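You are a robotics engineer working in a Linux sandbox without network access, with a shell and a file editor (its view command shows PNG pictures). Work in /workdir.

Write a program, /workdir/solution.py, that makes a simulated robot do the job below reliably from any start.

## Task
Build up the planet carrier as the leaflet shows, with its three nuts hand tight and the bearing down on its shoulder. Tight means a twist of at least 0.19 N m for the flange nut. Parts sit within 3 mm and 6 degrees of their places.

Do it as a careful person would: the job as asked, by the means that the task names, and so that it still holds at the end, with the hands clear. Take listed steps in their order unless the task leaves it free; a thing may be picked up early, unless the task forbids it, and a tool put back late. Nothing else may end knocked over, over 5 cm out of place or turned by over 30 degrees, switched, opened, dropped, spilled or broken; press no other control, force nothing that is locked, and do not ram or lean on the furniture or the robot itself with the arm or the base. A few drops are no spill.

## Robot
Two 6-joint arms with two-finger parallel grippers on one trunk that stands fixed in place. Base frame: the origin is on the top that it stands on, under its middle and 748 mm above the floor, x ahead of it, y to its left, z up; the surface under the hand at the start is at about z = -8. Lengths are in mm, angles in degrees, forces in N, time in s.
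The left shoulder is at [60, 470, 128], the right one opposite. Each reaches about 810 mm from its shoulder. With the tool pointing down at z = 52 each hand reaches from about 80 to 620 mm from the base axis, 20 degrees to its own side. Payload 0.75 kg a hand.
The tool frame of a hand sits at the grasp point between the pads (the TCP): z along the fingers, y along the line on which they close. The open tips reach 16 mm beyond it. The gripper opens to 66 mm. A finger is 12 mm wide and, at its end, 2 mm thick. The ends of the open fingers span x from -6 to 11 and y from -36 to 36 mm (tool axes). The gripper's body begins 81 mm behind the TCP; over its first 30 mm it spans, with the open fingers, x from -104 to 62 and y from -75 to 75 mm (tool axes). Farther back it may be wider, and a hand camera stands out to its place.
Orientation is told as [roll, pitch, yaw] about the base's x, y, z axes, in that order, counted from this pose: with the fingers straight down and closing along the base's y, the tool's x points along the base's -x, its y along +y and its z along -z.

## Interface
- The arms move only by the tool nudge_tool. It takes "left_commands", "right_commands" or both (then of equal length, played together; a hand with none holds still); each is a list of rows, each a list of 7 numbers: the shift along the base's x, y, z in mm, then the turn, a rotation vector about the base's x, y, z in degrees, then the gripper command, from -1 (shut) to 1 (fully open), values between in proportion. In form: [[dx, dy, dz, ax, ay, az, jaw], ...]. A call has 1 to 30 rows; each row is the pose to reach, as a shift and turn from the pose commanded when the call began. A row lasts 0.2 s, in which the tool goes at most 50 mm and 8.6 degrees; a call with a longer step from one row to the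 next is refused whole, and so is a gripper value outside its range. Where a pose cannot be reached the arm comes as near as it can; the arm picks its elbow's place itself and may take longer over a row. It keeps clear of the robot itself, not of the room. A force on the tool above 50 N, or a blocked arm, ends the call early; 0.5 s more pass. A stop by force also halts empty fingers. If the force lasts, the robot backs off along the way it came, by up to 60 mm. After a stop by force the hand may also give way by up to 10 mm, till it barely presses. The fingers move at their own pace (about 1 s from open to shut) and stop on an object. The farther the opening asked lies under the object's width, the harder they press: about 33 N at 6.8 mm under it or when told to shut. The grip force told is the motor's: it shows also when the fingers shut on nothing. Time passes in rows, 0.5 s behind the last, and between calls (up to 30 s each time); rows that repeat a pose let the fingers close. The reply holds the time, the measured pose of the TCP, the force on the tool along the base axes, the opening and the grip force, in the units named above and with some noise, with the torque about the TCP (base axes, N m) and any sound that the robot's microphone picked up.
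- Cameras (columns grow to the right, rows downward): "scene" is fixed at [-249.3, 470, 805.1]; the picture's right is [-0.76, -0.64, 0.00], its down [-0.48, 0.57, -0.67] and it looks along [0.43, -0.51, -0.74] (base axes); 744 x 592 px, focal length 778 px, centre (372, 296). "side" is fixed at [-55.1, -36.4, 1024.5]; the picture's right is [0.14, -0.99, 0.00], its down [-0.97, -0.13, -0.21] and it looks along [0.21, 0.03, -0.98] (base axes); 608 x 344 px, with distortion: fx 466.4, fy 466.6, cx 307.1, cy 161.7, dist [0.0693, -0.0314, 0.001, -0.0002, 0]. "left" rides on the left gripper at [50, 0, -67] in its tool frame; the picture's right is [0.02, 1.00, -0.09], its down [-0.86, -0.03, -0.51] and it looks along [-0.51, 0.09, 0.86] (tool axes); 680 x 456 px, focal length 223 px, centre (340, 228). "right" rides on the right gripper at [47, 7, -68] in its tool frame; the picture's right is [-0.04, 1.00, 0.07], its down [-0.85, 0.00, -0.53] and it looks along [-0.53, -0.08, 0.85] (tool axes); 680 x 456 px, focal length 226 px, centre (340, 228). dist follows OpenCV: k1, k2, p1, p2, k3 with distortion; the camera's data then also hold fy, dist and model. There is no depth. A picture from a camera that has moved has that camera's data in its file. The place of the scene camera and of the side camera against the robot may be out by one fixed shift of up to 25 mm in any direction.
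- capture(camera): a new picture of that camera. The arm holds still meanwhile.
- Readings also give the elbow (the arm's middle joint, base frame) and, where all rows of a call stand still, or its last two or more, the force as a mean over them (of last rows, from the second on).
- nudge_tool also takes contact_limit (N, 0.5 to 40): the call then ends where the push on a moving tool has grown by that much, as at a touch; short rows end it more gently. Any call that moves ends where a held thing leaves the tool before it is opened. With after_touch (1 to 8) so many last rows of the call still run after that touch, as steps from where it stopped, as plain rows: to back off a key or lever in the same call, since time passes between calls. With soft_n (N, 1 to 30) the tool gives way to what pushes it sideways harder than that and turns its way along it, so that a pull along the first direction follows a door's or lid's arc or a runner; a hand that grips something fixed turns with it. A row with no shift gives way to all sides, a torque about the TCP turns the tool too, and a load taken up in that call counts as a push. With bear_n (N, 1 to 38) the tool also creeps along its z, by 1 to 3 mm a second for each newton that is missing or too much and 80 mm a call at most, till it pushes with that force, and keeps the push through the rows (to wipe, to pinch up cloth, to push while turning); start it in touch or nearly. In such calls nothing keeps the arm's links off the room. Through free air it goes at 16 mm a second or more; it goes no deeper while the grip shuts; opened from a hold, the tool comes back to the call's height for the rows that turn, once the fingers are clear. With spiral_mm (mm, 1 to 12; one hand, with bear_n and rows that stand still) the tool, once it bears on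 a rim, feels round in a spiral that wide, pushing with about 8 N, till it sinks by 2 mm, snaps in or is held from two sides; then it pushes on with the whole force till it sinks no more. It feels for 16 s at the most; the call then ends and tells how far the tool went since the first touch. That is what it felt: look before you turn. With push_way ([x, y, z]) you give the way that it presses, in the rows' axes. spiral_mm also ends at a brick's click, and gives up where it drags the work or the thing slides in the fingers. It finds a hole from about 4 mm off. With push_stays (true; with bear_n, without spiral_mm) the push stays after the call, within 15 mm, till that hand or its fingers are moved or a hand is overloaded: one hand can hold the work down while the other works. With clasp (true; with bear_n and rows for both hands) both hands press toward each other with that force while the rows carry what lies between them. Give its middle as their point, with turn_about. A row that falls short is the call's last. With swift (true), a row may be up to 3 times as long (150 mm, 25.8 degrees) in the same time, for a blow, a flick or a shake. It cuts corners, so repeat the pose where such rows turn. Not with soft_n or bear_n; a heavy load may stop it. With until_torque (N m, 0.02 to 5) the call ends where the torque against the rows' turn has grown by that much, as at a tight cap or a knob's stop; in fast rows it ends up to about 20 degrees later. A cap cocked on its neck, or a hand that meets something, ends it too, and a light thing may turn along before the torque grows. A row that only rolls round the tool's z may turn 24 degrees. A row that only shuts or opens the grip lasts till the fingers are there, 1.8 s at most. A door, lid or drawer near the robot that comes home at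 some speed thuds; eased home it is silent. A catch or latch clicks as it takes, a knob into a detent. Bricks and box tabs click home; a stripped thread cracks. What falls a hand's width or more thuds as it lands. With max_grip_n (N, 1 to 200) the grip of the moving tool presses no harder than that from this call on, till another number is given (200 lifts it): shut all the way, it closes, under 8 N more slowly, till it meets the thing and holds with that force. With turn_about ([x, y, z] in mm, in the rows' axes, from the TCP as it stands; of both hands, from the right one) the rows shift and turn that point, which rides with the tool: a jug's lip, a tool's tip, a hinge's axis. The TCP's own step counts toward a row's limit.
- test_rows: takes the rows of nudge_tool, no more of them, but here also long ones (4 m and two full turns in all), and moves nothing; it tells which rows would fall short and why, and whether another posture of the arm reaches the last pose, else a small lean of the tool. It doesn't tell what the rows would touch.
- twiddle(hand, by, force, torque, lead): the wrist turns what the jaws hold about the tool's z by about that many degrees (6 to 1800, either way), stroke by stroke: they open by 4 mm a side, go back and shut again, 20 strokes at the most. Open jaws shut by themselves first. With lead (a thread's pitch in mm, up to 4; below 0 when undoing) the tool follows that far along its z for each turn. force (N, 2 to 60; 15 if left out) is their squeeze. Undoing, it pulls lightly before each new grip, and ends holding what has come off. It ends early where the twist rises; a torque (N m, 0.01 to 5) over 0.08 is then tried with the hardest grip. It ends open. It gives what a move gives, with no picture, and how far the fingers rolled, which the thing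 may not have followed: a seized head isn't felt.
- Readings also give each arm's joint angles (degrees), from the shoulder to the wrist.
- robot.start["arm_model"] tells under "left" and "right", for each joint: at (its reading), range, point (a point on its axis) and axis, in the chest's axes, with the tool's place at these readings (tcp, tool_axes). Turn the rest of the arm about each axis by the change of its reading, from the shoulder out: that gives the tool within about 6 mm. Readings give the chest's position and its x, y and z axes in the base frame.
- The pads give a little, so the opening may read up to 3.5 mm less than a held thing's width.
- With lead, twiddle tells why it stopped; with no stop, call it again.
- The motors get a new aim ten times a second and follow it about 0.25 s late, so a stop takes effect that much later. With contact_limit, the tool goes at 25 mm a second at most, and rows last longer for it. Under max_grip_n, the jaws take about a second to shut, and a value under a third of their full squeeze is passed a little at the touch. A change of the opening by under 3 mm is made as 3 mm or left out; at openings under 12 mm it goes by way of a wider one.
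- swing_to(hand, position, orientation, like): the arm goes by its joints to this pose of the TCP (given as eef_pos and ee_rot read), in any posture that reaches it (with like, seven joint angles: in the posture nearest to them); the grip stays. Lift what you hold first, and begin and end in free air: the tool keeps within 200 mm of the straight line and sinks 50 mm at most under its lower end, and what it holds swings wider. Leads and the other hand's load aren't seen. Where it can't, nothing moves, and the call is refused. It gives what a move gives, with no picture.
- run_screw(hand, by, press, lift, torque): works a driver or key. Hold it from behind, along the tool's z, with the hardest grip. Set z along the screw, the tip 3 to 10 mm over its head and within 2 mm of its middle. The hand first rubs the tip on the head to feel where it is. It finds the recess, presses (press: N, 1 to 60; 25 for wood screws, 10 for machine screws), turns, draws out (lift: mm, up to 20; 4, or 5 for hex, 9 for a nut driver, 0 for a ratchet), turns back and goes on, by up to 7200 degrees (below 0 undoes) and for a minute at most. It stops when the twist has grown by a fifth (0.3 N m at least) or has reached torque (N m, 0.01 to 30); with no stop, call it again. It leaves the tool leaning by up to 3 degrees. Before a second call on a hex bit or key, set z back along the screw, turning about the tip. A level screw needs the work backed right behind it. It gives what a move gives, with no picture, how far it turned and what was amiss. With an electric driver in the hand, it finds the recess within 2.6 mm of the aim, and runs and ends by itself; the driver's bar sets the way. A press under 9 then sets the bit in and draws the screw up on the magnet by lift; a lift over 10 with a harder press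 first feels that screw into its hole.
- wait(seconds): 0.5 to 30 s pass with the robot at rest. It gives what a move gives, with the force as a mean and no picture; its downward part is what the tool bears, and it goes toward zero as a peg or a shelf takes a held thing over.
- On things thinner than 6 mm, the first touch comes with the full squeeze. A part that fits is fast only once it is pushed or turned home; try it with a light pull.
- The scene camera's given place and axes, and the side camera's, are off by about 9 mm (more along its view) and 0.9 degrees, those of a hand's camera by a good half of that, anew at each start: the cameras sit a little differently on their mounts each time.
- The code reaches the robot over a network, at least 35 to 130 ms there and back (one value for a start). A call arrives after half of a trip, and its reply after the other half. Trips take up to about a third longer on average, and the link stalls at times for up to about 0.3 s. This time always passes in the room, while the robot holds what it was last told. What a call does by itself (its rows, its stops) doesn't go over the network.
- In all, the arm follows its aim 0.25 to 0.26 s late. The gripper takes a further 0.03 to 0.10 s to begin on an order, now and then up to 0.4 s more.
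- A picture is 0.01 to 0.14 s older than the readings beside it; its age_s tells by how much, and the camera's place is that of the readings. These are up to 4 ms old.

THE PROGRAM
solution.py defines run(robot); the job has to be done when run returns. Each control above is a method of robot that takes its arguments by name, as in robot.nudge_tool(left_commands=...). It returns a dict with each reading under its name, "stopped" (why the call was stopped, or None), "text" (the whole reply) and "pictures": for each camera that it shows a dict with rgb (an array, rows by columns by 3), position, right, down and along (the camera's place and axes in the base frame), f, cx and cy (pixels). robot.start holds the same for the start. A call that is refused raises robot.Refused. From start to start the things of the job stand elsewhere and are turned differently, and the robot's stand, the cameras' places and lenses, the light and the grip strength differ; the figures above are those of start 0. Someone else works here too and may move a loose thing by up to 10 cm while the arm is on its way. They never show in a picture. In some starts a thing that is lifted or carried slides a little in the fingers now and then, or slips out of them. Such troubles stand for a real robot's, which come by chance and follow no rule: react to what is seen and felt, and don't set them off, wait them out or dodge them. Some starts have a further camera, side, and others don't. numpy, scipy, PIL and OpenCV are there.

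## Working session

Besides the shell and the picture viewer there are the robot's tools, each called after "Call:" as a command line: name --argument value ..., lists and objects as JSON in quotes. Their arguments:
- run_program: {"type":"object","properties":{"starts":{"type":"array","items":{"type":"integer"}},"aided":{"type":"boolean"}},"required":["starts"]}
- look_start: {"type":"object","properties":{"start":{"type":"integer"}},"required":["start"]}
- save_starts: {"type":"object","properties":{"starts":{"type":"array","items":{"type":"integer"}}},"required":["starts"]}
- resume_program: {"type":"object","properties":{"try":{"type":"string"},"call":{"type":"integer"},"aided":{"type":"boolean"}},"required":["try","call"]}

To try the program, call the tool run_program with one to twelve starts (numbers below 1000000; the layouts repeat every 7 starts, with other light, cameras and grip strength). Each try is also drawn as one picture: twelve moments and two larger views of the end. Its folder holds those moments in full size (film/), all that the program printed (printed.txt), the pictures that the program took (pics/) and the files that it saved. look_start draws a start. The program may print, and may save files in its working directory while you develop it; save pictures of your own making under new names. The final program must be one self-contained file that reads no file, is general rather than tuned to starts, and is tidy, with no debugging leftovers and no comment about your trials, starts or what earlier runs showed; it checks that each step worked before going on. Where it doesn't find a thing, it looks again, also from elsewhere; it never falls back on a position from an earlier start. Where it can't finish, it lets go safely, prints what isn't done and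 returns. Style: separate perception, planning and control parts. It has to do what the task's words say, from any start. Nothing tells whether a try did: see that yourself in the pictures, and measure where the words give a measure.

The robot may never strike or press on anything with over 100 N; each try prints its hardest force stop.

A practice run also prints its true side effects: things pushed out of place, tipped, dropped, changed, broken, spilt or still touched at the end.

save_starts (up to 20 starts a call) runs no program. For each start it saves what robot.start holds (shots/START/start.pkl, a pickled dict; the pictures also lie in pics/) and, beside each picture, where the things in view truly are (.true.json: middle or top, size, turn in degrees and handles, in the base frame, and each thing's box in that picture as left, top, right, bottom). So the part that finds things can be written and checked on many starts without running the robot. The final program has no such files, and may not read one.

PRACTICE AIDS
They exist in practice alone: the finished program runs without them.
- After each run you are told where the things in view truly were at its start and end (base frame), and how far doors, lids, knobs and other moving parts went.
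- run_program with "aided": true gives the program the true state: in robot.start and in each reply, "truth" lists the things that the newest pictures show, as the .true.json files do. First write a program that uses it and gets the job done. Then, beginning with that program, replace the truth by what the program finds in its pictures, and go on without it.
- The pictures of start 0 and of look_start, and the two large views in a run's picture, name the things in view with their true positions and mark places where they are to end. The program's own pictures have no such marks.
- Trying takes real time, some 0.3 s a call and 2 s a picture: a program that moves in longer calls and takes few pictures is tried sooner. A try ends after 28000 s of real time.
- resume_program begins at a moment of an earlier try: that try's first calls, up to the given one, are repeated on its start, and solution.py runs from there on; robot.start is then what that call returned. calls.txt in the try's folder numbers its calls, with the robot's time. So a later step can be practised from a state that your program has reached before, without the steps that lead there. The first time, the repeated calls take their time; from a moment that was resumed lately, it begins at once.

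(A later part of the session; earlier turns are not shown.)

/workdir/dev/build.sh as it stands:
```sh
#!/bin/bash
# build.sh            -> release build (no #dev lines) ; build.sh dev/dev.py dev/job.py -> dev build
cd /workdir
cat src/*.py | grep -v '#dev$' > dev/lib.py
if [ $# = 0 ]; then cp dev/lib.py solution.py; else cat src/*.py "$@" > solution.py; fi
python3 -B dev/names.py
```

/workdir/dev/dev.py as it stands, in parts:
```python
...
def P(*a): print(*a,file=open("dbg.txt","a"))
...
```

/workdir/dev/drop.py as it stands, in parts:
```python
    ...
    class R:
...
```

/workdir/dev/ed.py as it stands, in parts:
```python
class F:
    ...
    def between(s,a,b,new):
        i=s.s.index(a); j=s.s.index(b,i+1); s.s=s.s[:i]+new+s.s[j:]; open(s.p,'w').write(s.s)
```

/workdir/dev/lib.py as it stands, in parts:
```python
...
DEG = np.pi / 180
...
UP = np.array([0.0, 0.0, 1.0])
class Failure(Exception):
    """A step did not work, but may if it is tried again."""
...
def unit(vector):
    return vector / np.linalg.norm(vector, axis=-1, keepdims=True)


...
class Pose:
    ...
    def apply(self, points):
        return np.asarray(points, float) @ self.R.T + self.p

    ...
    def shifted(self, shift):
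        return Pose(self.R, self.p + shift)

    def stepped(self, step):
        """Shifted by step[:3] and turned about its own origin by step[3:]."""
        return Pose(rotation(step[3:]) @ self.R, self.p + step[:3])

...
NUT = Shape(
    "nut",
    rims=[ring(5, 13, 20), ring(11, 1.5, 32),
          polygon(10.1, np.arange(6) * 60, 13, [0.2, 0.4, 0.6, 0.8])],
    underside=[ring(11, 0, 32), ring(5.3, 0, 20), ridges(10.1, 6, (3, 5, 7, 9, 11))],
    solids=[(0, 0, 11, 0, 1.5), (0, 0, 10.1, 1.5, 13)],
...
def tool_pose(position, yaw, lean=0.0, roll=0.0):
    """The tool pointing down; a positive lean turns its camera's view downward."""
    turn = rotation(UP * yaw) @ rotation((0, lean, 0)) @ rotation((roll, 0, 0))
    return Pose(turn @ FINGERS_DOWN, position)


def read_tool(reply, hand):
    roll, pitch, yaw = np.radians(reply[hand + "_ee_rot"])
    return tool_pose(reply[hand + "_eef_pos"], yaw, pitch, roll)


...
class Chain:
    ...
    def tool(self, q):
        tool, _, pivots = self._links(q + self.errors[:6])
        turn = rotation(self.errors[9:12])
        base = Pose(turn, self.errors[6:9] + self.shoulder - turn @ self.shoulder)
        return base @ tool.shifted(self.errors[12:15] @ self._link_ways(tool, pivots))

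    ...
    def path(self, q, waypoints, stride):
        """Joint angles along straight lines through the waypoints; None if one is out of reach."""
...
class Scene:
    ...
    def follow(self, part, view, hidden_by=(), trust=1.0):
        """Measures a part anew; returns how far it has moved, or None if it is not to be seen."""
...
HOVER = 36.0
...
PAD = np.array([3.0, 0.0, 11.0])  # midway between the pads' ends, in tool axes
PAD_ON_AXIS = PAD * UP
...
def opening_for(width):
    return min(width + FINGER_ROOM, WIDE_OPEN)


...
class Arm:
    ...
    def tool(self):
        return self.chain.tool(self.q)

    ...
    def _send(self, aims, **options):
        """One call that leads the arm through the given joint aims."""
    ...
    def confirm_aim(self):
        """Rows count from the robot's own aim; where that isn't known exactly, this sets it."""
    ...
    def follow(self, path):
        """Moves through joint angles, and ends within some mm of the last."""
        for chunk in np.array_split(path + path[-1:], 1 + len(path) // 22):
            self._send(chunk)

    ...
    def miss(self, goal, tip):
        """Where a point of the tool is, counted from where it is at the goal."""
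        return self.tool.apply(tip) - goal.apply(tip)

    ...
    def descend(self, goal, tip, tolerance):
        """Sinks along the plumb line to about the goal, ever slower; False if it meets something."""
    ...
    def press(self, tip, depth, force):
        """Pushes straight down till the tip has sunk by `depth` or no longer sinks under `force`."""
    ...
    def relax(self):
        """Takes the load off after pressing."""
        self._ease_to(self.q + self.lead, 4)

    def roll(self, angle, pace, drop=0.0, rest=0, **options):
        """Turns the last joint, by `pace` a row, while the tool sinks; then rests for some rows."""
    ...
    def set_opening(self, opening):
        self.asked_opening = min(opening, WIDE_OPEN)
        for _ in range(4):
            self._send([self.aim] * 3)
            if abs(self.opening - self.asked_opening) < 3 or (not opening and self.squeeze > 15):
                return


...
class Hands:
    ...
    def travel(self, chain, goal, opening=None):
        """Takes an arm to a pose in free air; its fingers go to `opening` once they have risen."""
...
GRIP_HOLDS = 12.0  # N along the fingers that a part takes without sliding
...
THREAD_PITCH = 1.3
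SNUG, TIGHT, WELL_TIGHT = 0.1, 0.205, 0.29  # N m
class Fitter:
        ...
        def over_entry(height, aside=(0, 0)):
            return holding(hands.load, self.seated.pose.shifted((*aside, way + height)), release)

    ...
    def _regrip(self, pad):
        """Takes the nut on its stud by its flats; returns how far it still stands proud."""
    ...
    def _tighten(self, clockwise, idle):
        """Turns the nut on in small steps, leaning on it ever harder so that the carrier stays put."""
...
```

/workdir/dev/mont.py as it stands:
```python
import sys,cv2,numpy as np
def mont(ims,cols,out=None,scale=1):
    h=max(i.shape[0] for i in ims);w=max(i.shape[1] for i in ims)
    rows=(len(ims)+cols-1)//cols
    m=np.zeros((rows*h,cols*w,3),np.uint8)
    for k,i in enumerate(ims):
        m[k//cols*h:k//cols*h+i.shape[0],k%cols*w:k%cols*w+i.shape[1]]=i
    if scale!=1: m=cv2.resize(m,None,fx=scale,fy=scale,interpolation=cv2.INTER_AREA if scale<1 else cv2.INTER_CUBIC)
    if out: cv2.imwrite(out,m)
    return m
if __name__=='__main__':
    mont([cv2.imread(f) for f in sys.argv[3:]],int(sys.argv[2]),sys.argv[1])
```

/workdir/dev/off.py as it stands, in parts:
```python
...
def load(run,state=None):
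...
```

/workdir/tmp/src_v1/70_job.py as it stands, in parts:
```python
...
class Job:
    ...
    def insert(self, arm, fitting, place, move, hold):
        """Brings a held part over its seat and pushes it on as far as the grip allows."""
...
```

```bash
cd /workdir; head -24 runs/024_start36/dbg.txt | grep -v "^found" | cut -c1-260; python - <<'E'
import pickle,numpy as np,sys
sys.path.insert(0,'dev')
from off import *
L,ch,S,mk=load('024_start36')
for i in list(range(1340,1358))+list(range(1377,1397)):
    n,k,d=L[i]
    if n!='nudge_tool': continue
    c=[e for e in d['truth'] if e['name']=='planet carrier'][0]
    nut=min([e for e in d['truth'] if 'nut' in e['name']],key=lambda e:-e['centre'][2])
    q=mk.q(i,'right')[0]; T=ch['right'].tool(q)
    print(i,len(k['right_commands']),'q6',round(q[5]/DEG),'pad',T.apply(PAD_ON_AXIS).round(1),'tilt',(T.R[:2,2]/DEG).round(1),'nut',nut['centre'],(np.array(nut['centre'])-T.apply(PAD_ON_AXIS)).round(1),'car',c['centre'],c['yaw'],c.get('tilt'),d['right_opening'])
E
```

```text
calibrated 10 0.34032813745628887 2.359474255550321
calibrated 13 0.40794511851530013 1.7161288786183373
scale 0.943737091530642 table -3.6756723937274214 n 24 20 call 95
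errs [ -0.    -0.27   0.1   -2.36   0.55   3.01  -0.98   2.03   0.17   0.18   0.32   0.     0.43   0.35   0.04 -11.86  -4.78   4.42   0.22  -0.29  -0.24]
errs [-0.31  0.07 -0.18  4.26 -1.84 -3.46  0.98 -2.03 -0.78  0.32  0.   -0.17  0.78  0.54  0.27  6.82 -0.54 -0.28  0.13 -0.06 -0.04]
misfit [0.18 0.17 0.17 0.2  0.14 0.19 0.37 0.18 0.14 0.14 0.35 0.31 0.12 0.45 0.25 0.43 0.36 0.22 0.23 0.08 0.35 0.23 0.4  0.17]
TAKE 98 left pin [196.42 222.42  -3.9 ] [ 60.  -1. 119.   3.  69.   0.]
follow pin [0.16 0.35 0.23] -0.0 0.61 0.61
follow pin [-0.06 -0.24 -0.12] -0.0 0.7 0.7
1340 2 q6 -135 pad [274.8  -0.9  57.4] tilt [-0.5  1.2] nut [273.0, -8.0, 52.0] [-1.8 -7.1 -5.4] car [237.0, -42.0, 25.0] -107.0 0 33.2
1341 2 q6 -135 pad [275.   -1.9  57.6] tilt [-0.5  0.9] nut [273.0, -8.0, 52.0] [-2.  -6.1 -5.6] car [237.0, -42.0, 25.0] -107.0 0 33.2
1342 2 q6 -135 pad [275.7   0.1  57.9] tilt [0.1 1.3] nut [273.0, -8.0, 52.0] [-2.7 -8.1 -5.9] car [237.0, -42.0, 25.0] -107.0 0 33.2
1343 2 q6 -135 pad [275.8   0.   57.9] tilt [0.1 1.3] nut [273.0, -8.0, 52.0] [-2.8 -8.  -5.9] car [237.0, -42.0, 25.0] -107.0 0 33.2
1344 2 q6 -134 pad [276.4  -1.1  58. ] tilt [0.4 0.9] nut [273.0, -8.0, 52.0] [-3.4 -6.9 -6. ] car [237.0, -42.0, 25.0] -107.0 0 33.2
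1345 2 q6 -135 pad [275.5  -2.5  54.4] tilt [-0.   0.3] nut [273.0, -8.0, 52.0] [-2.5 -5.5 -2.4] car [237.0, -42.0, 25.0] -107.0 0 33.2
1346 3 q6 -134 pad [274.5  -2.8  53.8] tilt [-0.1  0.1] nut [273.0, -9.0, 52.0] [-1.5 -6.2 -1.8] car [237.0, -42.0, 25.0] -107.0 0 15.1
1347 14 q6 165 pad [274.6   1.2  52.7] tilt [-1.   1.4] nut [272.0, -4.0, 51.0] [-2.6 -5.2 -1.7] car [236.0, -38.0, 25.0] -106.0 0 15.1
1348 3 q6 165 pad [274.4   0.7  52.1] tilt [-1.   1.3] nut [272.0, -4.0, 51.0] [-2.4 -4.7 -1.1] car [236.0, -38.0, 25.0] -106.0 0 33.2
1349 14 q6 -133 pad [275.   -1.3  45.1] tilt [-0.2 -0.5] nut [272.0, -4.0, 51.0] [-3.  -2.7  5.9] car [236.0, -38.0, 25.0] -106.0 0 33.2
1351 2 q6 -134 pad [273.4  -1.2  46.3] tilt [-0.6 -0.4] nut [272.0, -4.0, 51.0] [-1.4 -2.8  4.7] car [236.0, -38.0, 25.0] -106.0 0 33.2
1352 2 q6 -134 pad [273.8   0.3  50.4] tilt [-0.4  0.2] nut [272.0, -4.0, 51.0] [-1.8 -4.3  0.6] car [236.0, -38.0, 25.0] -106.0 0 33.2
1353 2 q6 -133 pad [275.2   2.9  53.7] tilt [-0.   0.9] nut [272.0, -4.0, 51.0] [-3.2 -6.9 -2.7] car [236.0, -38.0, 25.0] -106.0 0 33.2
1354 3 q6 -133 pad [274.7   2.1  53.7] tilt [-0.2  0.6] nut [272.0, -4.0, 51.0] [-2.7 -6.1 -2.7] car [236.0, -38.0, 25.0] -106.0 0 15.1
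1355 14 q6 165 pad [272.3   6.8  53.2] tilt [-1.   1.8] nut [270.0, 1.0, 50.0] [-2.3 -5.8 -3.2] car [234.0, -34.0, 25.0] -106.0 0 15.1
1356 3 q6 165 pad [272.3   6.6  53.8] tilt [-0.9  1.8] nut [270.0, 1.0, 50.0] [-2.3 -5.6 -3.8] car [234.0, -34.0, 25.0] -106.0 0 33.2
1357 14 q6 -133 pad [274.    6.9  55.2] tilt [0.1 1.1] nut [270.0, 1.0, 50.0] [-4.  -5.9 -5.2] car [234.0, -34.0, 25.0] -106.0 0 33.2
1377 2 q6 -134 pad [271.5  12.   51.3] tilt [-0.3  0.5] nut [269.0, 6.0, 49.0] [-2.5 -6.  -2.3] car [235.0, -29.0, 25.0] -104.0 0 33.2
1378 3 q6 -133 pad [271.2  12.5  51.6] tilt [-0.   0.4] nut [269.0, 6.0, 49.0] [-2.2 -6.5 -2.6] car [235.0, -29.0, 25.0] -104.0 0 15.1
1379 20 q6 -34 pad [271.2  12.7  51.4] tilt [-0.7 -0.8] nut [269.0, 6.0, 48.0] [-2.2 -6.7 -3.4] car [234.0, -29.0, 25.0] -105.0 0 15.1
1380 20 q6 65 pad [270.1  15.9  51. ] tilt [-2.1  0.2] nut [267.0, 9.0, 48.0] [-3.1 -6.9 -3. ] car [233.0, -26.0, 25.0] -104.0 0 15.1
1381 20 q6 165 pad [270.2  17.   50.7] tilt [-1.2  1.6] nut [268.0, 11.0, 48.0] [-2.2 -6.  -2.7] car [234.0, -25.0, 25.0] -103.0 0 15.1
1382 3 q6 166 pad [270.7  17.2  51.1] tilt [-0.8  2. ] nut [268.0, 11.0, 48.0] [-2.7 -6.2 -3.1] car [234.0, -25.0, 25.0] -103.0 0 33.2
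1383 14 q6 -133 pad [272.2  17.3  49.8] tilt [0.1 1.1] nut [268.0, 11.0, 48.0] [-4.2 -6.3 -1.8] car [234.0, -25.0, 25.0] -103.0 0 33.2
1385 2 q6 -134 pad [271.3  16.3  50. ] tilt [-0.1  0.8] nut [268.0, 11.0, 48.0] [-3.3 -5.3 -2. ] car [234.0, -25.0, 25.0] -103.0 0 33.2
1386 2 q6 -134 pad [270.6  17.4  50. ] tilt [-0.4  1.2] nut [268.0, 11.0, 48.0] [-2.6 -6.4 -2. ] car [234.0, -25.0, 25.0] -103.0 0 33.2
1387 3 q6 -134 pad [270.1  17.1  50. ] tilt [-0.4  1.1] nut [268.0, 11.0, 48.0] [-2.1 -6.1 -2. ] car [234.0, -25.0, 25.0] -104.0 0 15.1
1388 21 q6 -31 pad [268.5  14.7  49.9] tilt [-1.3 -0.7] nut [266.0, 8.0, 47.0] [-2.5 -6.7 -2.9] car [232.0, -27.0, 25.0] -104.0 0 15.1
1389 20 q6 66 pad [268.2  17.4  49.7] tilt [-2.6  0.5] nut [266.0, 11.0, 47.0] [-2.2 -6.4 -2.7] car [232.0, -25.0, 25.0] -104.0 0 15.1
1390 20 q6 165 pad [268.8  19.2  49.3] tilt [-1.3  1.7] nut [266.0, 13.0, 46.0] [-2.8 -6.2 -3.3] car [233.0, -23.0, 25.0] -103.0 0 15.1
1391 3 q6 166 pad [268.8  19.3  49.3] tilt [-1.3  1.8] nut [266.0, 13.0, 46.0] [-2.8 -6.3 -3.3] car [233.0, -23.0, 25.0] -103.0 0 33.2
1392 14 q6 -133 pad [270.3  19.   49.4] tilt [-0.3  1.2] nut [266.0, 13.0, 46.0] [-4.3 -6.  -3.4] car [233.0, -23.0, 25.0] -103.0 0 33.2
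1394 2 q6 -133 pad [269.9  19.3  49.5] tilt [-0.3  1.2] nut [266.0, 13.0, 46.0] [-3.9 -6.3 -3.5] car [233.0, -23.0, 25.0] -103.0 0 33.2
1395 3 q6 -134 pad [268.3  18.1  49.5] tilt [-0.7  0.8] nut [267.0, 12.0, 46.0] [-1.3 -6.1 -3.5] car [232.0, -24.0, 25.0] -104.0 0 15.1
1396 20 q6 -34 pad [267.2  15.7  49.7] tilt [-1.4 -0.6] nut [265.0, 8.0, 46.0] [-2.2 -7.7 -3.7] car [230.0, -27.0, 25.0] -105.0 0 15.1
```

```bash
cd /workdir; cat > tmp/t42.py <<'E'
import pickle,numpy as np,sys
sys.path.insert(0,'dev')
from off import *
for run in sys.argv[1:]:
    L=pickle.load(open(f'/workdir/runs/{run}/log.pkl','rb')); C={}; out=[]; sw=[]
    for i,(n,k,d) in enumerate(L):
        if n=='swing_to':
            r,p,y=np.radians(k['orientation']); C[k['hand']]=tool_pose(k['position'],y,p,r); sw.append((i,k['hand'][0]))
        if n=='nudge_tool':
            h='left' if 'left_commands' in k else 'right'
            if h not in C: continue
            rows=np.array(k[h+'_commands']); r=rows[-1]
            if np.linalg.norm(r[3:6])>200 and np.linalg.norm(r[:3])<5 and r[6]>-.9:
                prev=next(x[2] for x in L[i-1::-1] if 'left_eef_pos' in x[2])
                a,b=read_tool(prev,h),read_tool(d,h)
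                out.append((np.linalg.norm(np.cross(unit(r[3:6]),C[h].R[:,2]))/DEG,np.linalg.norm(a.R[:,2]-b.R[:,2])/DEG,np.linalg.norm(np.cross(unit(r[3:6]),a.R[:,2]))/DEG,180-a.tilt/DEG))
            C[h]=C[h].stepped(np.r_[r[:3],r[3:6]*DEG])
            if d['stopped']: C[h]=read_tool(d,h)
    print(run,len(out),'axis-vs-cmd, tilt change, axis-vs-read, told tilt',np.median(out,axis=0) if out else '',np.max(out,axis=0) if out else '',sw[:6])
E
python tmp/t42.py 024_start{35,36,37,38,39,41,44} 023_start{17,19}
```

```text
024_start35 12 axis-vs-cmd, tilt change, axis-vs-read, told tilt [0.04 0.21 1.45 0.43] [0.04 0.73 2.62 0.94] [(2, 'l'), (4, 'r'), (1322, 'r'), (1601, 'r'), (1746, 'r')]
024_start36 9 axis-vs-cmd, tilt change, axis-vs-read, told tilt [0.05 1.36 0.85 2.94] [0.05 1.98 1.29 4.24] [(2, 'l'), (4, 'r'), (562, 'l'), (671, 'l'), (1480, 'l'), (1534, 'l')]
024_start37 26 axis-vs-cmd, tilt change, axis-vs-read, told tilt [0.05 0.25 1.68 0.62] [0.05 0.58 2.67 1.39] [(2, 'l'), (4, 'r'), (1217, 'r'), (1349, 'r'), (1646, 'r')]
024_start38 23 axis-vs-cmd, tilt change, axis-vs-read, told tilt [0.05 0.31 1.75 1.3 ] [0.05 1.37 3.48 3.27] [(2, 'l'), (4, 'r'), (1132, 'r'), (1306, 'r'), (1452, 'r')]
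024_start39 24 axis-vs-cmd, tilt change, axis-vs-read, told tilt [0.05 0.25 1.63 3.1 ] [0.05 0.42 2.03 3.78] [(2, 'l'), (4, 'r'), (1116, 'r'), (1229, 'r'), (1344, 'r')]
024_start41 12 axis-vs-cmd, tilt change, axis-vs-read, told tilt [0.05 0.23 1.73 2.02] [0.05 0.8  2.22 2.3 ] [(2, 'l'), (4, 'r'), (1008, 'r'), (1184, 'r'), (1285, 'r')]
024_start44 18 axis-vs-cmd, tilt change, axis-vs-read, told tilt [0.05 0.21 1.8  0.63] [0.05 0.43 2.38 1.28] [(2, 'l'), (4, 'r'), (1038, 'r'), (1157, 'r'), (1380, 'r')]
023_start17 23 axis-vs-cmd, tilt change, axis-vs-read, told tilt [0.04 0.31 1.9  0.89] [0.05 0.99 2.34 2.19] [(2, 'l'), (4, 'r'), (850, 'r'), (980, 'r'), (1129, 'r')]
023_start19 24 axis-vs-cmd, tilt change, axis-vs-read, told tilt [0.04 0.42 1.21 1.06] [0.05 0.85 1.94 2.44] [(2, 'l'), (4, 'r'), (911, 'l'), (1051, 'r'), (1232, 'l')]
```

```bash
cd /workdir
python - <<'E'
import sys; sys.path.insert(0,'dev'); from ed import F
f=F('60')
f('''        """Rows count from the robot's own aim; where that isn't known exactly, this sets it."""
        if self.aim_is_sure:
            return
''','''        """Rows count from the robot's own aim, which drifts and is reset by stops; this sets it."""
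''')
f('''        arm.follow(path)
        arm.confirm_aim()
        return arm''','''        arm.follow(path)
        if not arm.aim_is_sure:
            arm.confirm_aim()
        return arm''')
f=F('70')
f('''        hands.travel(arm.chain, over_entry(HOVER))
''','''        hands.travel(arm.chain, over_entry(HOVER)).confirm_aim()
''')
f('''opening_for(part.width))

    def _prepare''','''opening_for(part.width))
        self.arm.confirm_aim()

    def _prepare''')
f.between('''        idle = []
        for _ in range(45):''','''    def _regrip''','''        idle = [0.05]
        for _ in range(30):
            snug = self._stroke(last - arm.aim[5], proud < 3.2, np.median(idle))
            P('stroke', arm.robot.n, round(arm.q[5] / DEG), arm.lift, arm.twist, arm.opening)  #dev
            around = arm.tool
            arm.set_opening(35.5 * scale)
            arm.descend(around.shifted(UP * arm.miss(around, PAD)[2]), PAD_ON_AXIS, 2.0)
            flats = ((arm.q[5] - first) * clockwise + 3 * DEG) // NUT.period
            if snug:
                flats = min(flats, 1) * ((last - arm.q[5]) * clockwise < 40 * DEG)
            if flats:
                arm.roll(-clockwise * flats * NUT.period, 22 * DEG)
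                idle.append(abs(arm.twist))
            proud = self._regrip(PAD if snug else PAD_ON_AXIS)
            if snug and self._tighten(clockwise, np.median(idle)):
                return
        raise Failure("a nut does not get tight")

    def _stroke(self, angle, is_near_seat, idle):
        """Turns the nut on; True if it gets snug.

        Near the seat the hand goes slowly and leans on the nut, lest the carrier spin along.
        """
        arm, snug = self.arm, False
        if is_near_seat:
            arm.press(PAD_ON_AXIS, 3.0, GRIP_HOLDS)
        pace = (7 if is_near_seat else 22) * DEG
        count = 1 + int(abs(angle) / (8 * pace))
        drop = THREAD_PITCH * self.scene.scale * abs(angle) / (2 * np.pi)
        for _ in range(count):
            arm.roll(angle / count, pace, drop / count, until_torque=SNUG)
            snug = bool(arm.stopped) or arm.twist - idle > SNUG
            P('  turn', round(arm.q[5] / DEG), arm.lift, arm.twist)  #dev
            if snug:
                break
        if is_near_seat or snug:
            arm.relax()
        return snug

''')
f=F('60')
f('''        aims = np.vstack([aims] + [aims[-1]] * rest)
        for chunk in np.array_split(aims, 1 + len(aims) // 30):
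            self._send(chunk, **options)
            if self.stopped:
                return
''','''        self._send(np.vstack([aims] + [aims[-1]] * rest), **options)
''')
E
dev/build.sh dev/dev.py dev/job.py; cat dev/dev.py; cat src/30_vision.py
```

```text
# ---- dev harness ----
import pickle, time, os, sys, traceback
np.set_printoptions(precision=2,suppress=True,linewidth=220)
LOG=[];NPIC=[0]
def P(*a): print(*a,file=open("dbg.txt","a"))
class Spy:
    def __init__(s,r):
        s._r=r; s.start=r.start; s.Refused=r.Refused; s.n=0; s.truth=None; LOG.append(('start',None,s._strip(r.start)))
    def _strip(s,r):
        d={k:v for k,v in r.items() if k!='pictures'}
        d['pictures']={c:{k:v for k,v in p.items() if k!='rgb'} for c,p in (r.get('pictures') or {}).items()}
        return d
    def __getattr__(s,name):
        def f(**k):
            r=getattr(s._r,name)(**k); s.n+=1; LOG.append((name,k,s._strip(r))); s.last=r if 'time_s' in r else getattr(s,'__dict__').get('last')
            if r.get('truth'): s.truth=r['truth']
            return r
        return f
_vi=View.__init__
def _vinit(s,picture,*a):
    _vi(s,picture,*a); s.rgb=np.asarray(picture['rgb']); s.n=len(LOG)-1
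View.__init__=_vinit
def draw(view,parts,name,k=2):
    im=cv2.resize(np.ascontiguousarray(view.rgb[...,::-1]),None,fx=k,fy=k,interpolation=cv2.INTER_CUBIC)
    for p in parts:
        pts,_=view.edges_of(p,parts)
        if len(pts):
            for u in (view.project(pts)+.5)*k-.5: cv2.circle(im,tuple(int(v) for v in np.round(u*8)),8,(0,255,0),-1,cv2.LINE_AA,3)
    os.makedirs('ov',exist_ok=True); cv2.imwrite(f'ov/{view.n:04d}_{name}.jpg',im)
def errs(ch): return ch.errors/np.repeat([DEG,DEG,1,DEG,1,1,DEG],3)
job_run=run
def run(robot):
    spy=Spy(robot)
    try: main(spy)
    except Exception: P(traceback.format_exc()); print(traceback.format_exc()[-90:])
    finally: pickle.dump(LOG,open('log.pkl','wb'))
def savestate(J):
    S=J.scene
    pickle.dump(([(a.chain.errors,a.chain.told_mount.R,a.chain.told_mount.p,a.aim) for a in J.arms],S.table,S.scale,[(p.shape.name,p.pose.R,p.pose.p) for p in S.parts],J.arms[0].robot.start['arm_model']),open('state.pkl','wb'))
# ==================================================================================================
# Perception: edges in the hands' pictures
# ==================================================================================================

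OPPONENT_COLOURS = np.float32([[0.33, 0.34, 0.33], [1, -1, 0], [0.5, 0.5, -1]])
FAINT_EDGE = 0.04
STEP = np.float32(1 / 4096)  # of images that are kept as 16-bit integers


def sample(image, pixels):
    """The image at an array of pixel positions."""
    grid = pixels.reshape(len(pixels), -1, 2).astype(np.float32)
    values = cv2.remap(image, grid[..., 0], grid[..., 1], cv2.INTER_LINEAR,
                       borderMode=cv2.BORDER_REPLICATE)
    return values.reshape(pixels.shape[:-1] + image.shape[2:])


def edge_field(image):
    """Each pixel's edge direction as a vector at the doubled angle, of length 1 where clear."""
    gx, gy = cv2.Sobel(image, cv2.CV_32F, 1, 0) / 8, cv2.Sobel(image, cv2.CV_32F, 0, 1) / 8
    xx, yy, xy = (np.einsum("ijk,ijk->ij", a, b) for a, b in ((gx, gx), (gy, gy), (gx, gy)))
    return np.dstack([xx - yy, 2 * xy]) / (xx + yy + (0.75 * FAINT_EDGE) ** 2)[..., None]


def doubled(normals):
    x, y = normals[..., 0], normals[..., 1]
    return np.stack([x * x - y * y, 2 * x * y], axis=-1)


class View:
    """A picture from a hand's camera, with the joint angles at which it was taken."""

    def __init__(self, picture, chain, q, opening):
        self.chain, self.q, self.opening = chain, q, opening
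        self.focal = picture["f"]
        self.centre = np.array([picture["cx"], picture["cy"]]) - 0.5
        smooth = cv2.GaussianBlur(np.asarray(picture["rgb"], np.float32), (0, 0), 0.6)
        image = cv2.transform(np.log(smooth + 20), OPPONENT_COLOURS)
        self.tool, self.camera = chain.tool(q), chain.camera(q)
        covered = np.zeros(image.shape[:2], np.uint8)
        for finger in fingers(opening):
            corners = np.clip(self.project(finger, chain.mount()), -20000, 20000)
            cv2.fillPoly(covered, [np.round(corners).astype(np.int32)], 1)
        covered[[0, -1]] = covered[:, [0, -1]] = 1
        self.free = 1 - cv2.dilate(covered, np.ones((7, 7), np.uint8))
        field = cv2.GaussianBlur(edge_field(image), (0, 0), 1) * self.free[..., None]
        self.image, self.field = np.int16(image / STEP), np.int16(field / STEP)

    def project(self, points, camera=None):
        seen = (camera or self.camera).inverse().apply(points)
        return self.centre + self.focal * seen[..., :2] / np.maximum(seen[..., 2:], 0.1)

    def normals(self, points, tangents, camera=None):
        along = self.project(points + 0.1 * tangents, camera) - self.project(points, camera)
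        return unit(np.c_[-along[:, 1], along[:, 0]] + 1e-12)

    def gradient(self, points, normals, camera=None):
        """Pixels that each edge point moves along its normal per mm of shift."""
        camera = camera or self.camera
        seen = camera.inverse().apply(points)
        depthwise = -(normals * seen[:, :2]).sum(axis=1) / seen[:, 2]
        return (self.focal / seen[:, 2:] * np.c_[normals, depthwise]) @ camera.R.T

    def faces(self, part):
        """Whether the part lies in the picture and steeply enough below the camera."""
        pixel = self.project(part.pose.p)
        inside = (np.abs(pixel - self.centre) < self.centre + part.radius).all()
        return inside and unit(self.camera.p - part.pose.p)[2] > 0.6

    def edges_of(self, part, others=()):
        """The part's edge points that this view shows, and their normals in the picture."""
        eye = self.camera.p
        points, tangents = part.shape.outline(part.local(eye))
        points, tangents = part.point(points), tangents @ part.pose.R.T
        pixels = self.project(points)
        shown = (sample(self.free, pixels) > 0) & ~part.hides(points, eye, -0.05)
        for other in others:
            if other is not part and apart(other.pose.p, part.pose.p) < 160:
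                shown &= ~other.hides(points, eye, 1.0)
        if not part.is_upright:  # rims that are seen edge-on fall together and count only once
            _, singles = np.unique(pixels[shown] // 3 @ (1, 1000), return_index=True)
            shown = np.flatnonzero(shown)[singles]
        return points[shown], self.normals(points[shown], tangents[shown])

    def without(self, parts):
        """This view, blind to the edges that the given parts account for."""
        view = copy.copy(self)
        view.free = self.free.copy()
        for part in filter(self.faces, parts):
            points, normals = self.edges_of(part, parts)
            along = 2.5 * normals[:, ::-1] * (-1, 1)
            strokes = self.project(points)[:, None] + np.stack([along, -along], axis=1)
            cv2.polylines(view.free, list(np.round(strokes).astype(np.int32)), False, 0, 3)
        view.field = self.field * view.free[..., None]
        return view

    def glimpse(self, points, shifts):
        """The edge field at the points, for each of the shifts."""
        seen = (np.float32(self.camera.inverse().apply(points)).T[:, None]
                + np.float32(shifts @ self.camera.R).T[..., None])
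        zoom = np.float32(self.focal) / np.maximum(seen[2], 1)
        x, y = np.float32(self.centre)[:, None, None] + seen[:2] * zoom
        return cv2.remap(self.field, x, y, cv2.INTER_LINEAR) * STEP

    def _profiles(self, pixels, normals, reach):
        steps = np.arange(-reach - 0.5, reach + 0.51, 0.5)
        line = pixels[:, None] + normals[:, None] * steps[:, None]
        aside = 0.6 * np.c_[-normals[:, 1], normals[:, 0]][:, None]
        one, two = sample(self.image, line + aside) * STEP, sample(self.image, line - aside) * STEP
        mean = (one + two) / 2
        across = np.linalg.norm(mean[:, 2:] - mean[:, :-2], axis=2)
        return steps[1:-1], across, np.linalg.norm(one - two, axis=2)[:, 1:-1] / 1.2

    def nearest_edges(self, pixels, normals, spread):
        """How far along each normal the picture has an edge, and how much that counts."""
        steps, across, along = self._profiles(pixels, normals, np.ceil(2 * spread + 1))
        clear = np.maximum(across - along, 0)[:, 1:-1]
        clear *= (across[:, 1:-1] >= across[:, 2:]) & (across[:, 1:-1] > across[:, :-2])
        best = (clear * np.exp(-0.5 * (steps[1:-1] / (1.5 * spread)) ** 2)).argmax(axis=1)
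        rows = np.arange(len(best))
        before, peak, after = (across[rows, best + i] for i in range(3))
        between = np.clip((after - before) / np.maximum(2 * peak - before - after, 1e-6), -1, 1)
        offset, strength = steps[best + 1] + 0.25 * between, clear[rows, best] ** 2
        return offset, strength / (strength + FAINT_EDGE ** 2) / (1 + (offset / spread) ** 2)

    def evidence(self, part, others=()):
        """For each shown edge point: 1 if the picture has that edge, about 0 if not."""
        points, normals = self.edges_of(part, others)
        if len(points) < 8:
            return np.zeros(0)
        _, across, along = self._profiles(self.project(points), normals, 0.5)
        return ((across ** 2 - along ** 2) / (across ** 2 + along ** 2 + FAINT_EDGE ** 2)).mean(1)

    def match(self, part, others, spread):
        """Edge points, their gradients, the offsets to the picture's edges and the weights."""
        points, normals = self.edges_of(part, others)
        if len(points) < 8:
            return None
        offset, weight = self.nearest_edges(self.project(points), normals, spread)
        crowding = np.minimum(1, 130 / np.linalg.norm(points - self.camera.p, axis=1))
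        return points, self.gradient(points, normals), offset, weight * crowding

    def from_above(self, corner, size, z, pitch):
        """The edge field on the level plane z, with `pitch` mm a pixel, and where it is valid."""
        lens = np.array([[self.focal, 0, self.centre[0]], [0, self.focal, self.centre[1]], UP])
        origin = np.r_[corner, z] - self.camera.p
        warp = lens @ self.camera.R.T @ np.column_stack([(pitch, 0, 0), (0, pitch, 0), origin])
        flags = cv2.INTER_LINEAR | cv2.WARP_INVERSE_MAP
        plane = cv2.warpPerspective(self.image, warp, size, flags=flags) * STEP
        x, y = origin[0] + pitch * np.arange(size[0]), origin[1] + pitch * np.arange(size[1])
        steep = np.add.outer(y * y, x * x) < (1.2 * origin[2]) ** 2
        valid = np.float32(cv2.warpPerspective(self.free, warp, size, flags=flags) * steep)
        return edge_field(plane) * valid[..., None], valid


# ==================================================================================================
# Perception: finding and measuring parts
# ==================================================================================================

ON_TABLE = np.array([30.0, 30.0, 0.3, 0.1 * DEG, 0.1 * DEG, 1.0])


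def agreement(part, views, others=(), doubt=4):
    """How well the pictures bear out a part at its pose: about 0.6 if it is there, 0 if not.

    `doubt` is a number of edge points that count against it from the outset.
    """
    values = np.concatenate([view.evidence(part, others) for view in views] + [[]])
    return values.sum() / (len(values) + doubt)


def echoes(part, views, others, shifts, doubt=4):
    """Like `agreement`, but coarser and quick, for each of the shifts."""
    scores, count = np.zeros(len(shifts)), doubt
    for view in views:
        points, normals = view.edges_of(part, others)
        if len(points) >= 8:
            field = view.glimpse(points, shifts).reshape(len(shifts), -1)
            scores += field @ np.float32(doubled(normals)).ravel()
            count += len(points)
    return scores / count


def align(part, views, others, shifts, turns=(0.0,)):
    """The part under that one of the shifts and turns about its axis which fits best."""
    poses = [part.pose @ Pose.upright((0, 0, 0), turn) for turn in turns]
    scores = np.array([echoes(part.at(pose), views, others, shifts) for pose in poses])
    i, j = best_index(scores - 1e-4 * np.linalg.norm(shifts, axis=1))
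    return part.at(poses[i].shifted(shifts[j]))


def level_shifts(reach, pitch=1.0):
    steps = np.arange(-reach, reach + pitch / 2, pitch)
    return box_points(steps, steps, [0])


def all_turns(shape):
    if shape.period is None:
        return (0.0,)
    return np.arange(-shape.period / 2, shape.period / 2, max(1.1 / shape.radius, 2.5 * DEG))


def all_tilts(shape):
    """Turns that tip a shape every way that it may lie, and whether it needs a prop for that."""
    step = np.clip(4.5 / np.hypot(shape.radius, shape.height / 2) / DEG, 5, 15)
    propped = [tilt for tilt in np.arange(0, max(shape.rests.values()), step)
               if min(abs(tilt - rest) for rest in shape.rests) > step / 2]
    for tilt in list(shape.rests) + propped:
        count = 1 + int(360 * np.sin(tilt * DEG) / step)
        for way in np.arange(count) * 2 * np.pi / count:
            yield rotation(heading(way) * tilt * DEG), tilt in propped


def fit(part, views, others=(), spread=ON_TABLE, expected=None, axes=np.eye(3),
        blurs=(2.0, 1.5, 1.0, 1.0)):
    """The part moved onto the pictures' edges, within `spread` (along `axes`) of `expected`."""
    expected = expected or part.pose
    basis = np.kron(np.eye(2), axes)
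    prior = basis @ np.diag(np.asarray(spread) ** -2.0) @ basis.T
    for blur in blurs:
        normal, right = prior.copy(), prior @ part.pose.step_to(expected)
        for view in views:
            matched = view.match(part, others, blur)
            if matched:
                points, gradient, offset, weight = matched
                rows = np.c_[gradient, np.cross(points - part.pose.p, gradient)]
                normal += rows.T @ (rows * weight[:, None])
                right += rows.T @ (offset * weight)
        part = part.at(part.pose.stepped(np.linalg.solve(normal, right)))
    return part


def locate(part, views, others=(), reach=4.0):
    """A part, measured anew near where it was, and how well the pictures bear it out."""
    others = [other for other in others if other is not part]
    turns = all_turns(part.shape) if part.is_upright else (0.0,)
    part = fit(align(part, views, others, level_shifts(reach), turns), views, others)
    return part, agreement(part, views, others)


def ring_response(view, shape, scale, table, corner, size, pitch):
    """For each place on the table: the weighted sum of how well the shape's marks show there."""
    response, shown = 0.0, 0.0
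    total = sum(abs(weight) for _, _, weight in shape.marks)
    for height in {mark[1] for mark in shape.marks}:
        field, valid = view.from_above(corner, size, table + height * scale, pitch)
        marks = [(r * scale / pitch, w / total) for r, z, w in shape.marks if z == height]
        steps = np.arange(-int(max(marks)[0]) - 3, int(max(marks)[0]) + 4)
        offsets = np.stack(np.meshgrid(steps, steps), axis=-1) + 1e-9
        bands = [np.exp(-0.5 * ((np.linalg.norm(offsets, axis=2) - r) / 0.7) ** 2) for r, _ in marks]
        bands = np.float32(sum(w * band / band.sum() for band, (_, w) in zip(bands, marks)))
        kernel = np.float32(doubled(unit(offsets))) * bands[..., None]
        response += sum(cv2.filter2D(field[..., i], -1, kernel[..., i]) for i in (0, 1))
        shown += cv2.filter2D(valid, -1, np.abs(bands))
    return cv2.dilate(response, np.ones((3, 3), np.uint8)), shown


def spot(shape, views, scale, table, area, count, pitch=1.0):
    """The `count` places in an area (x, y, x, y) where the shape most seems to stand."""
    margin = shape.radius * scale + 4
    corner = np.subtract(area[:2], margin)
    size = tuple(int(n) for n in (np.add(area[2:], margin) - corner) / pitch)
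    response, shown = 0.0, 0.0
    for view in views:
        one, seen = ring_response(view, shape, scale, table, corner, size, pitch)
        response, shown = response + one, shown + seen
    score = cv2.GaussianBlur(response / (shown + 0.4), (0, 0), 0.8)
    rows, columns = np.nonzero((score >= cv2.dilate(score, np.ones((11, 11), np.uint8)))
                               & (score > 0.05))
    best = np.argsort(-score[rows, columns])[:count]
    return [Part(shape, Pose.upright(np.r_[corner + pitch * np.array([x, y]), table]), scale)
            for x, y in zip(columns[best], rows[best])]
```

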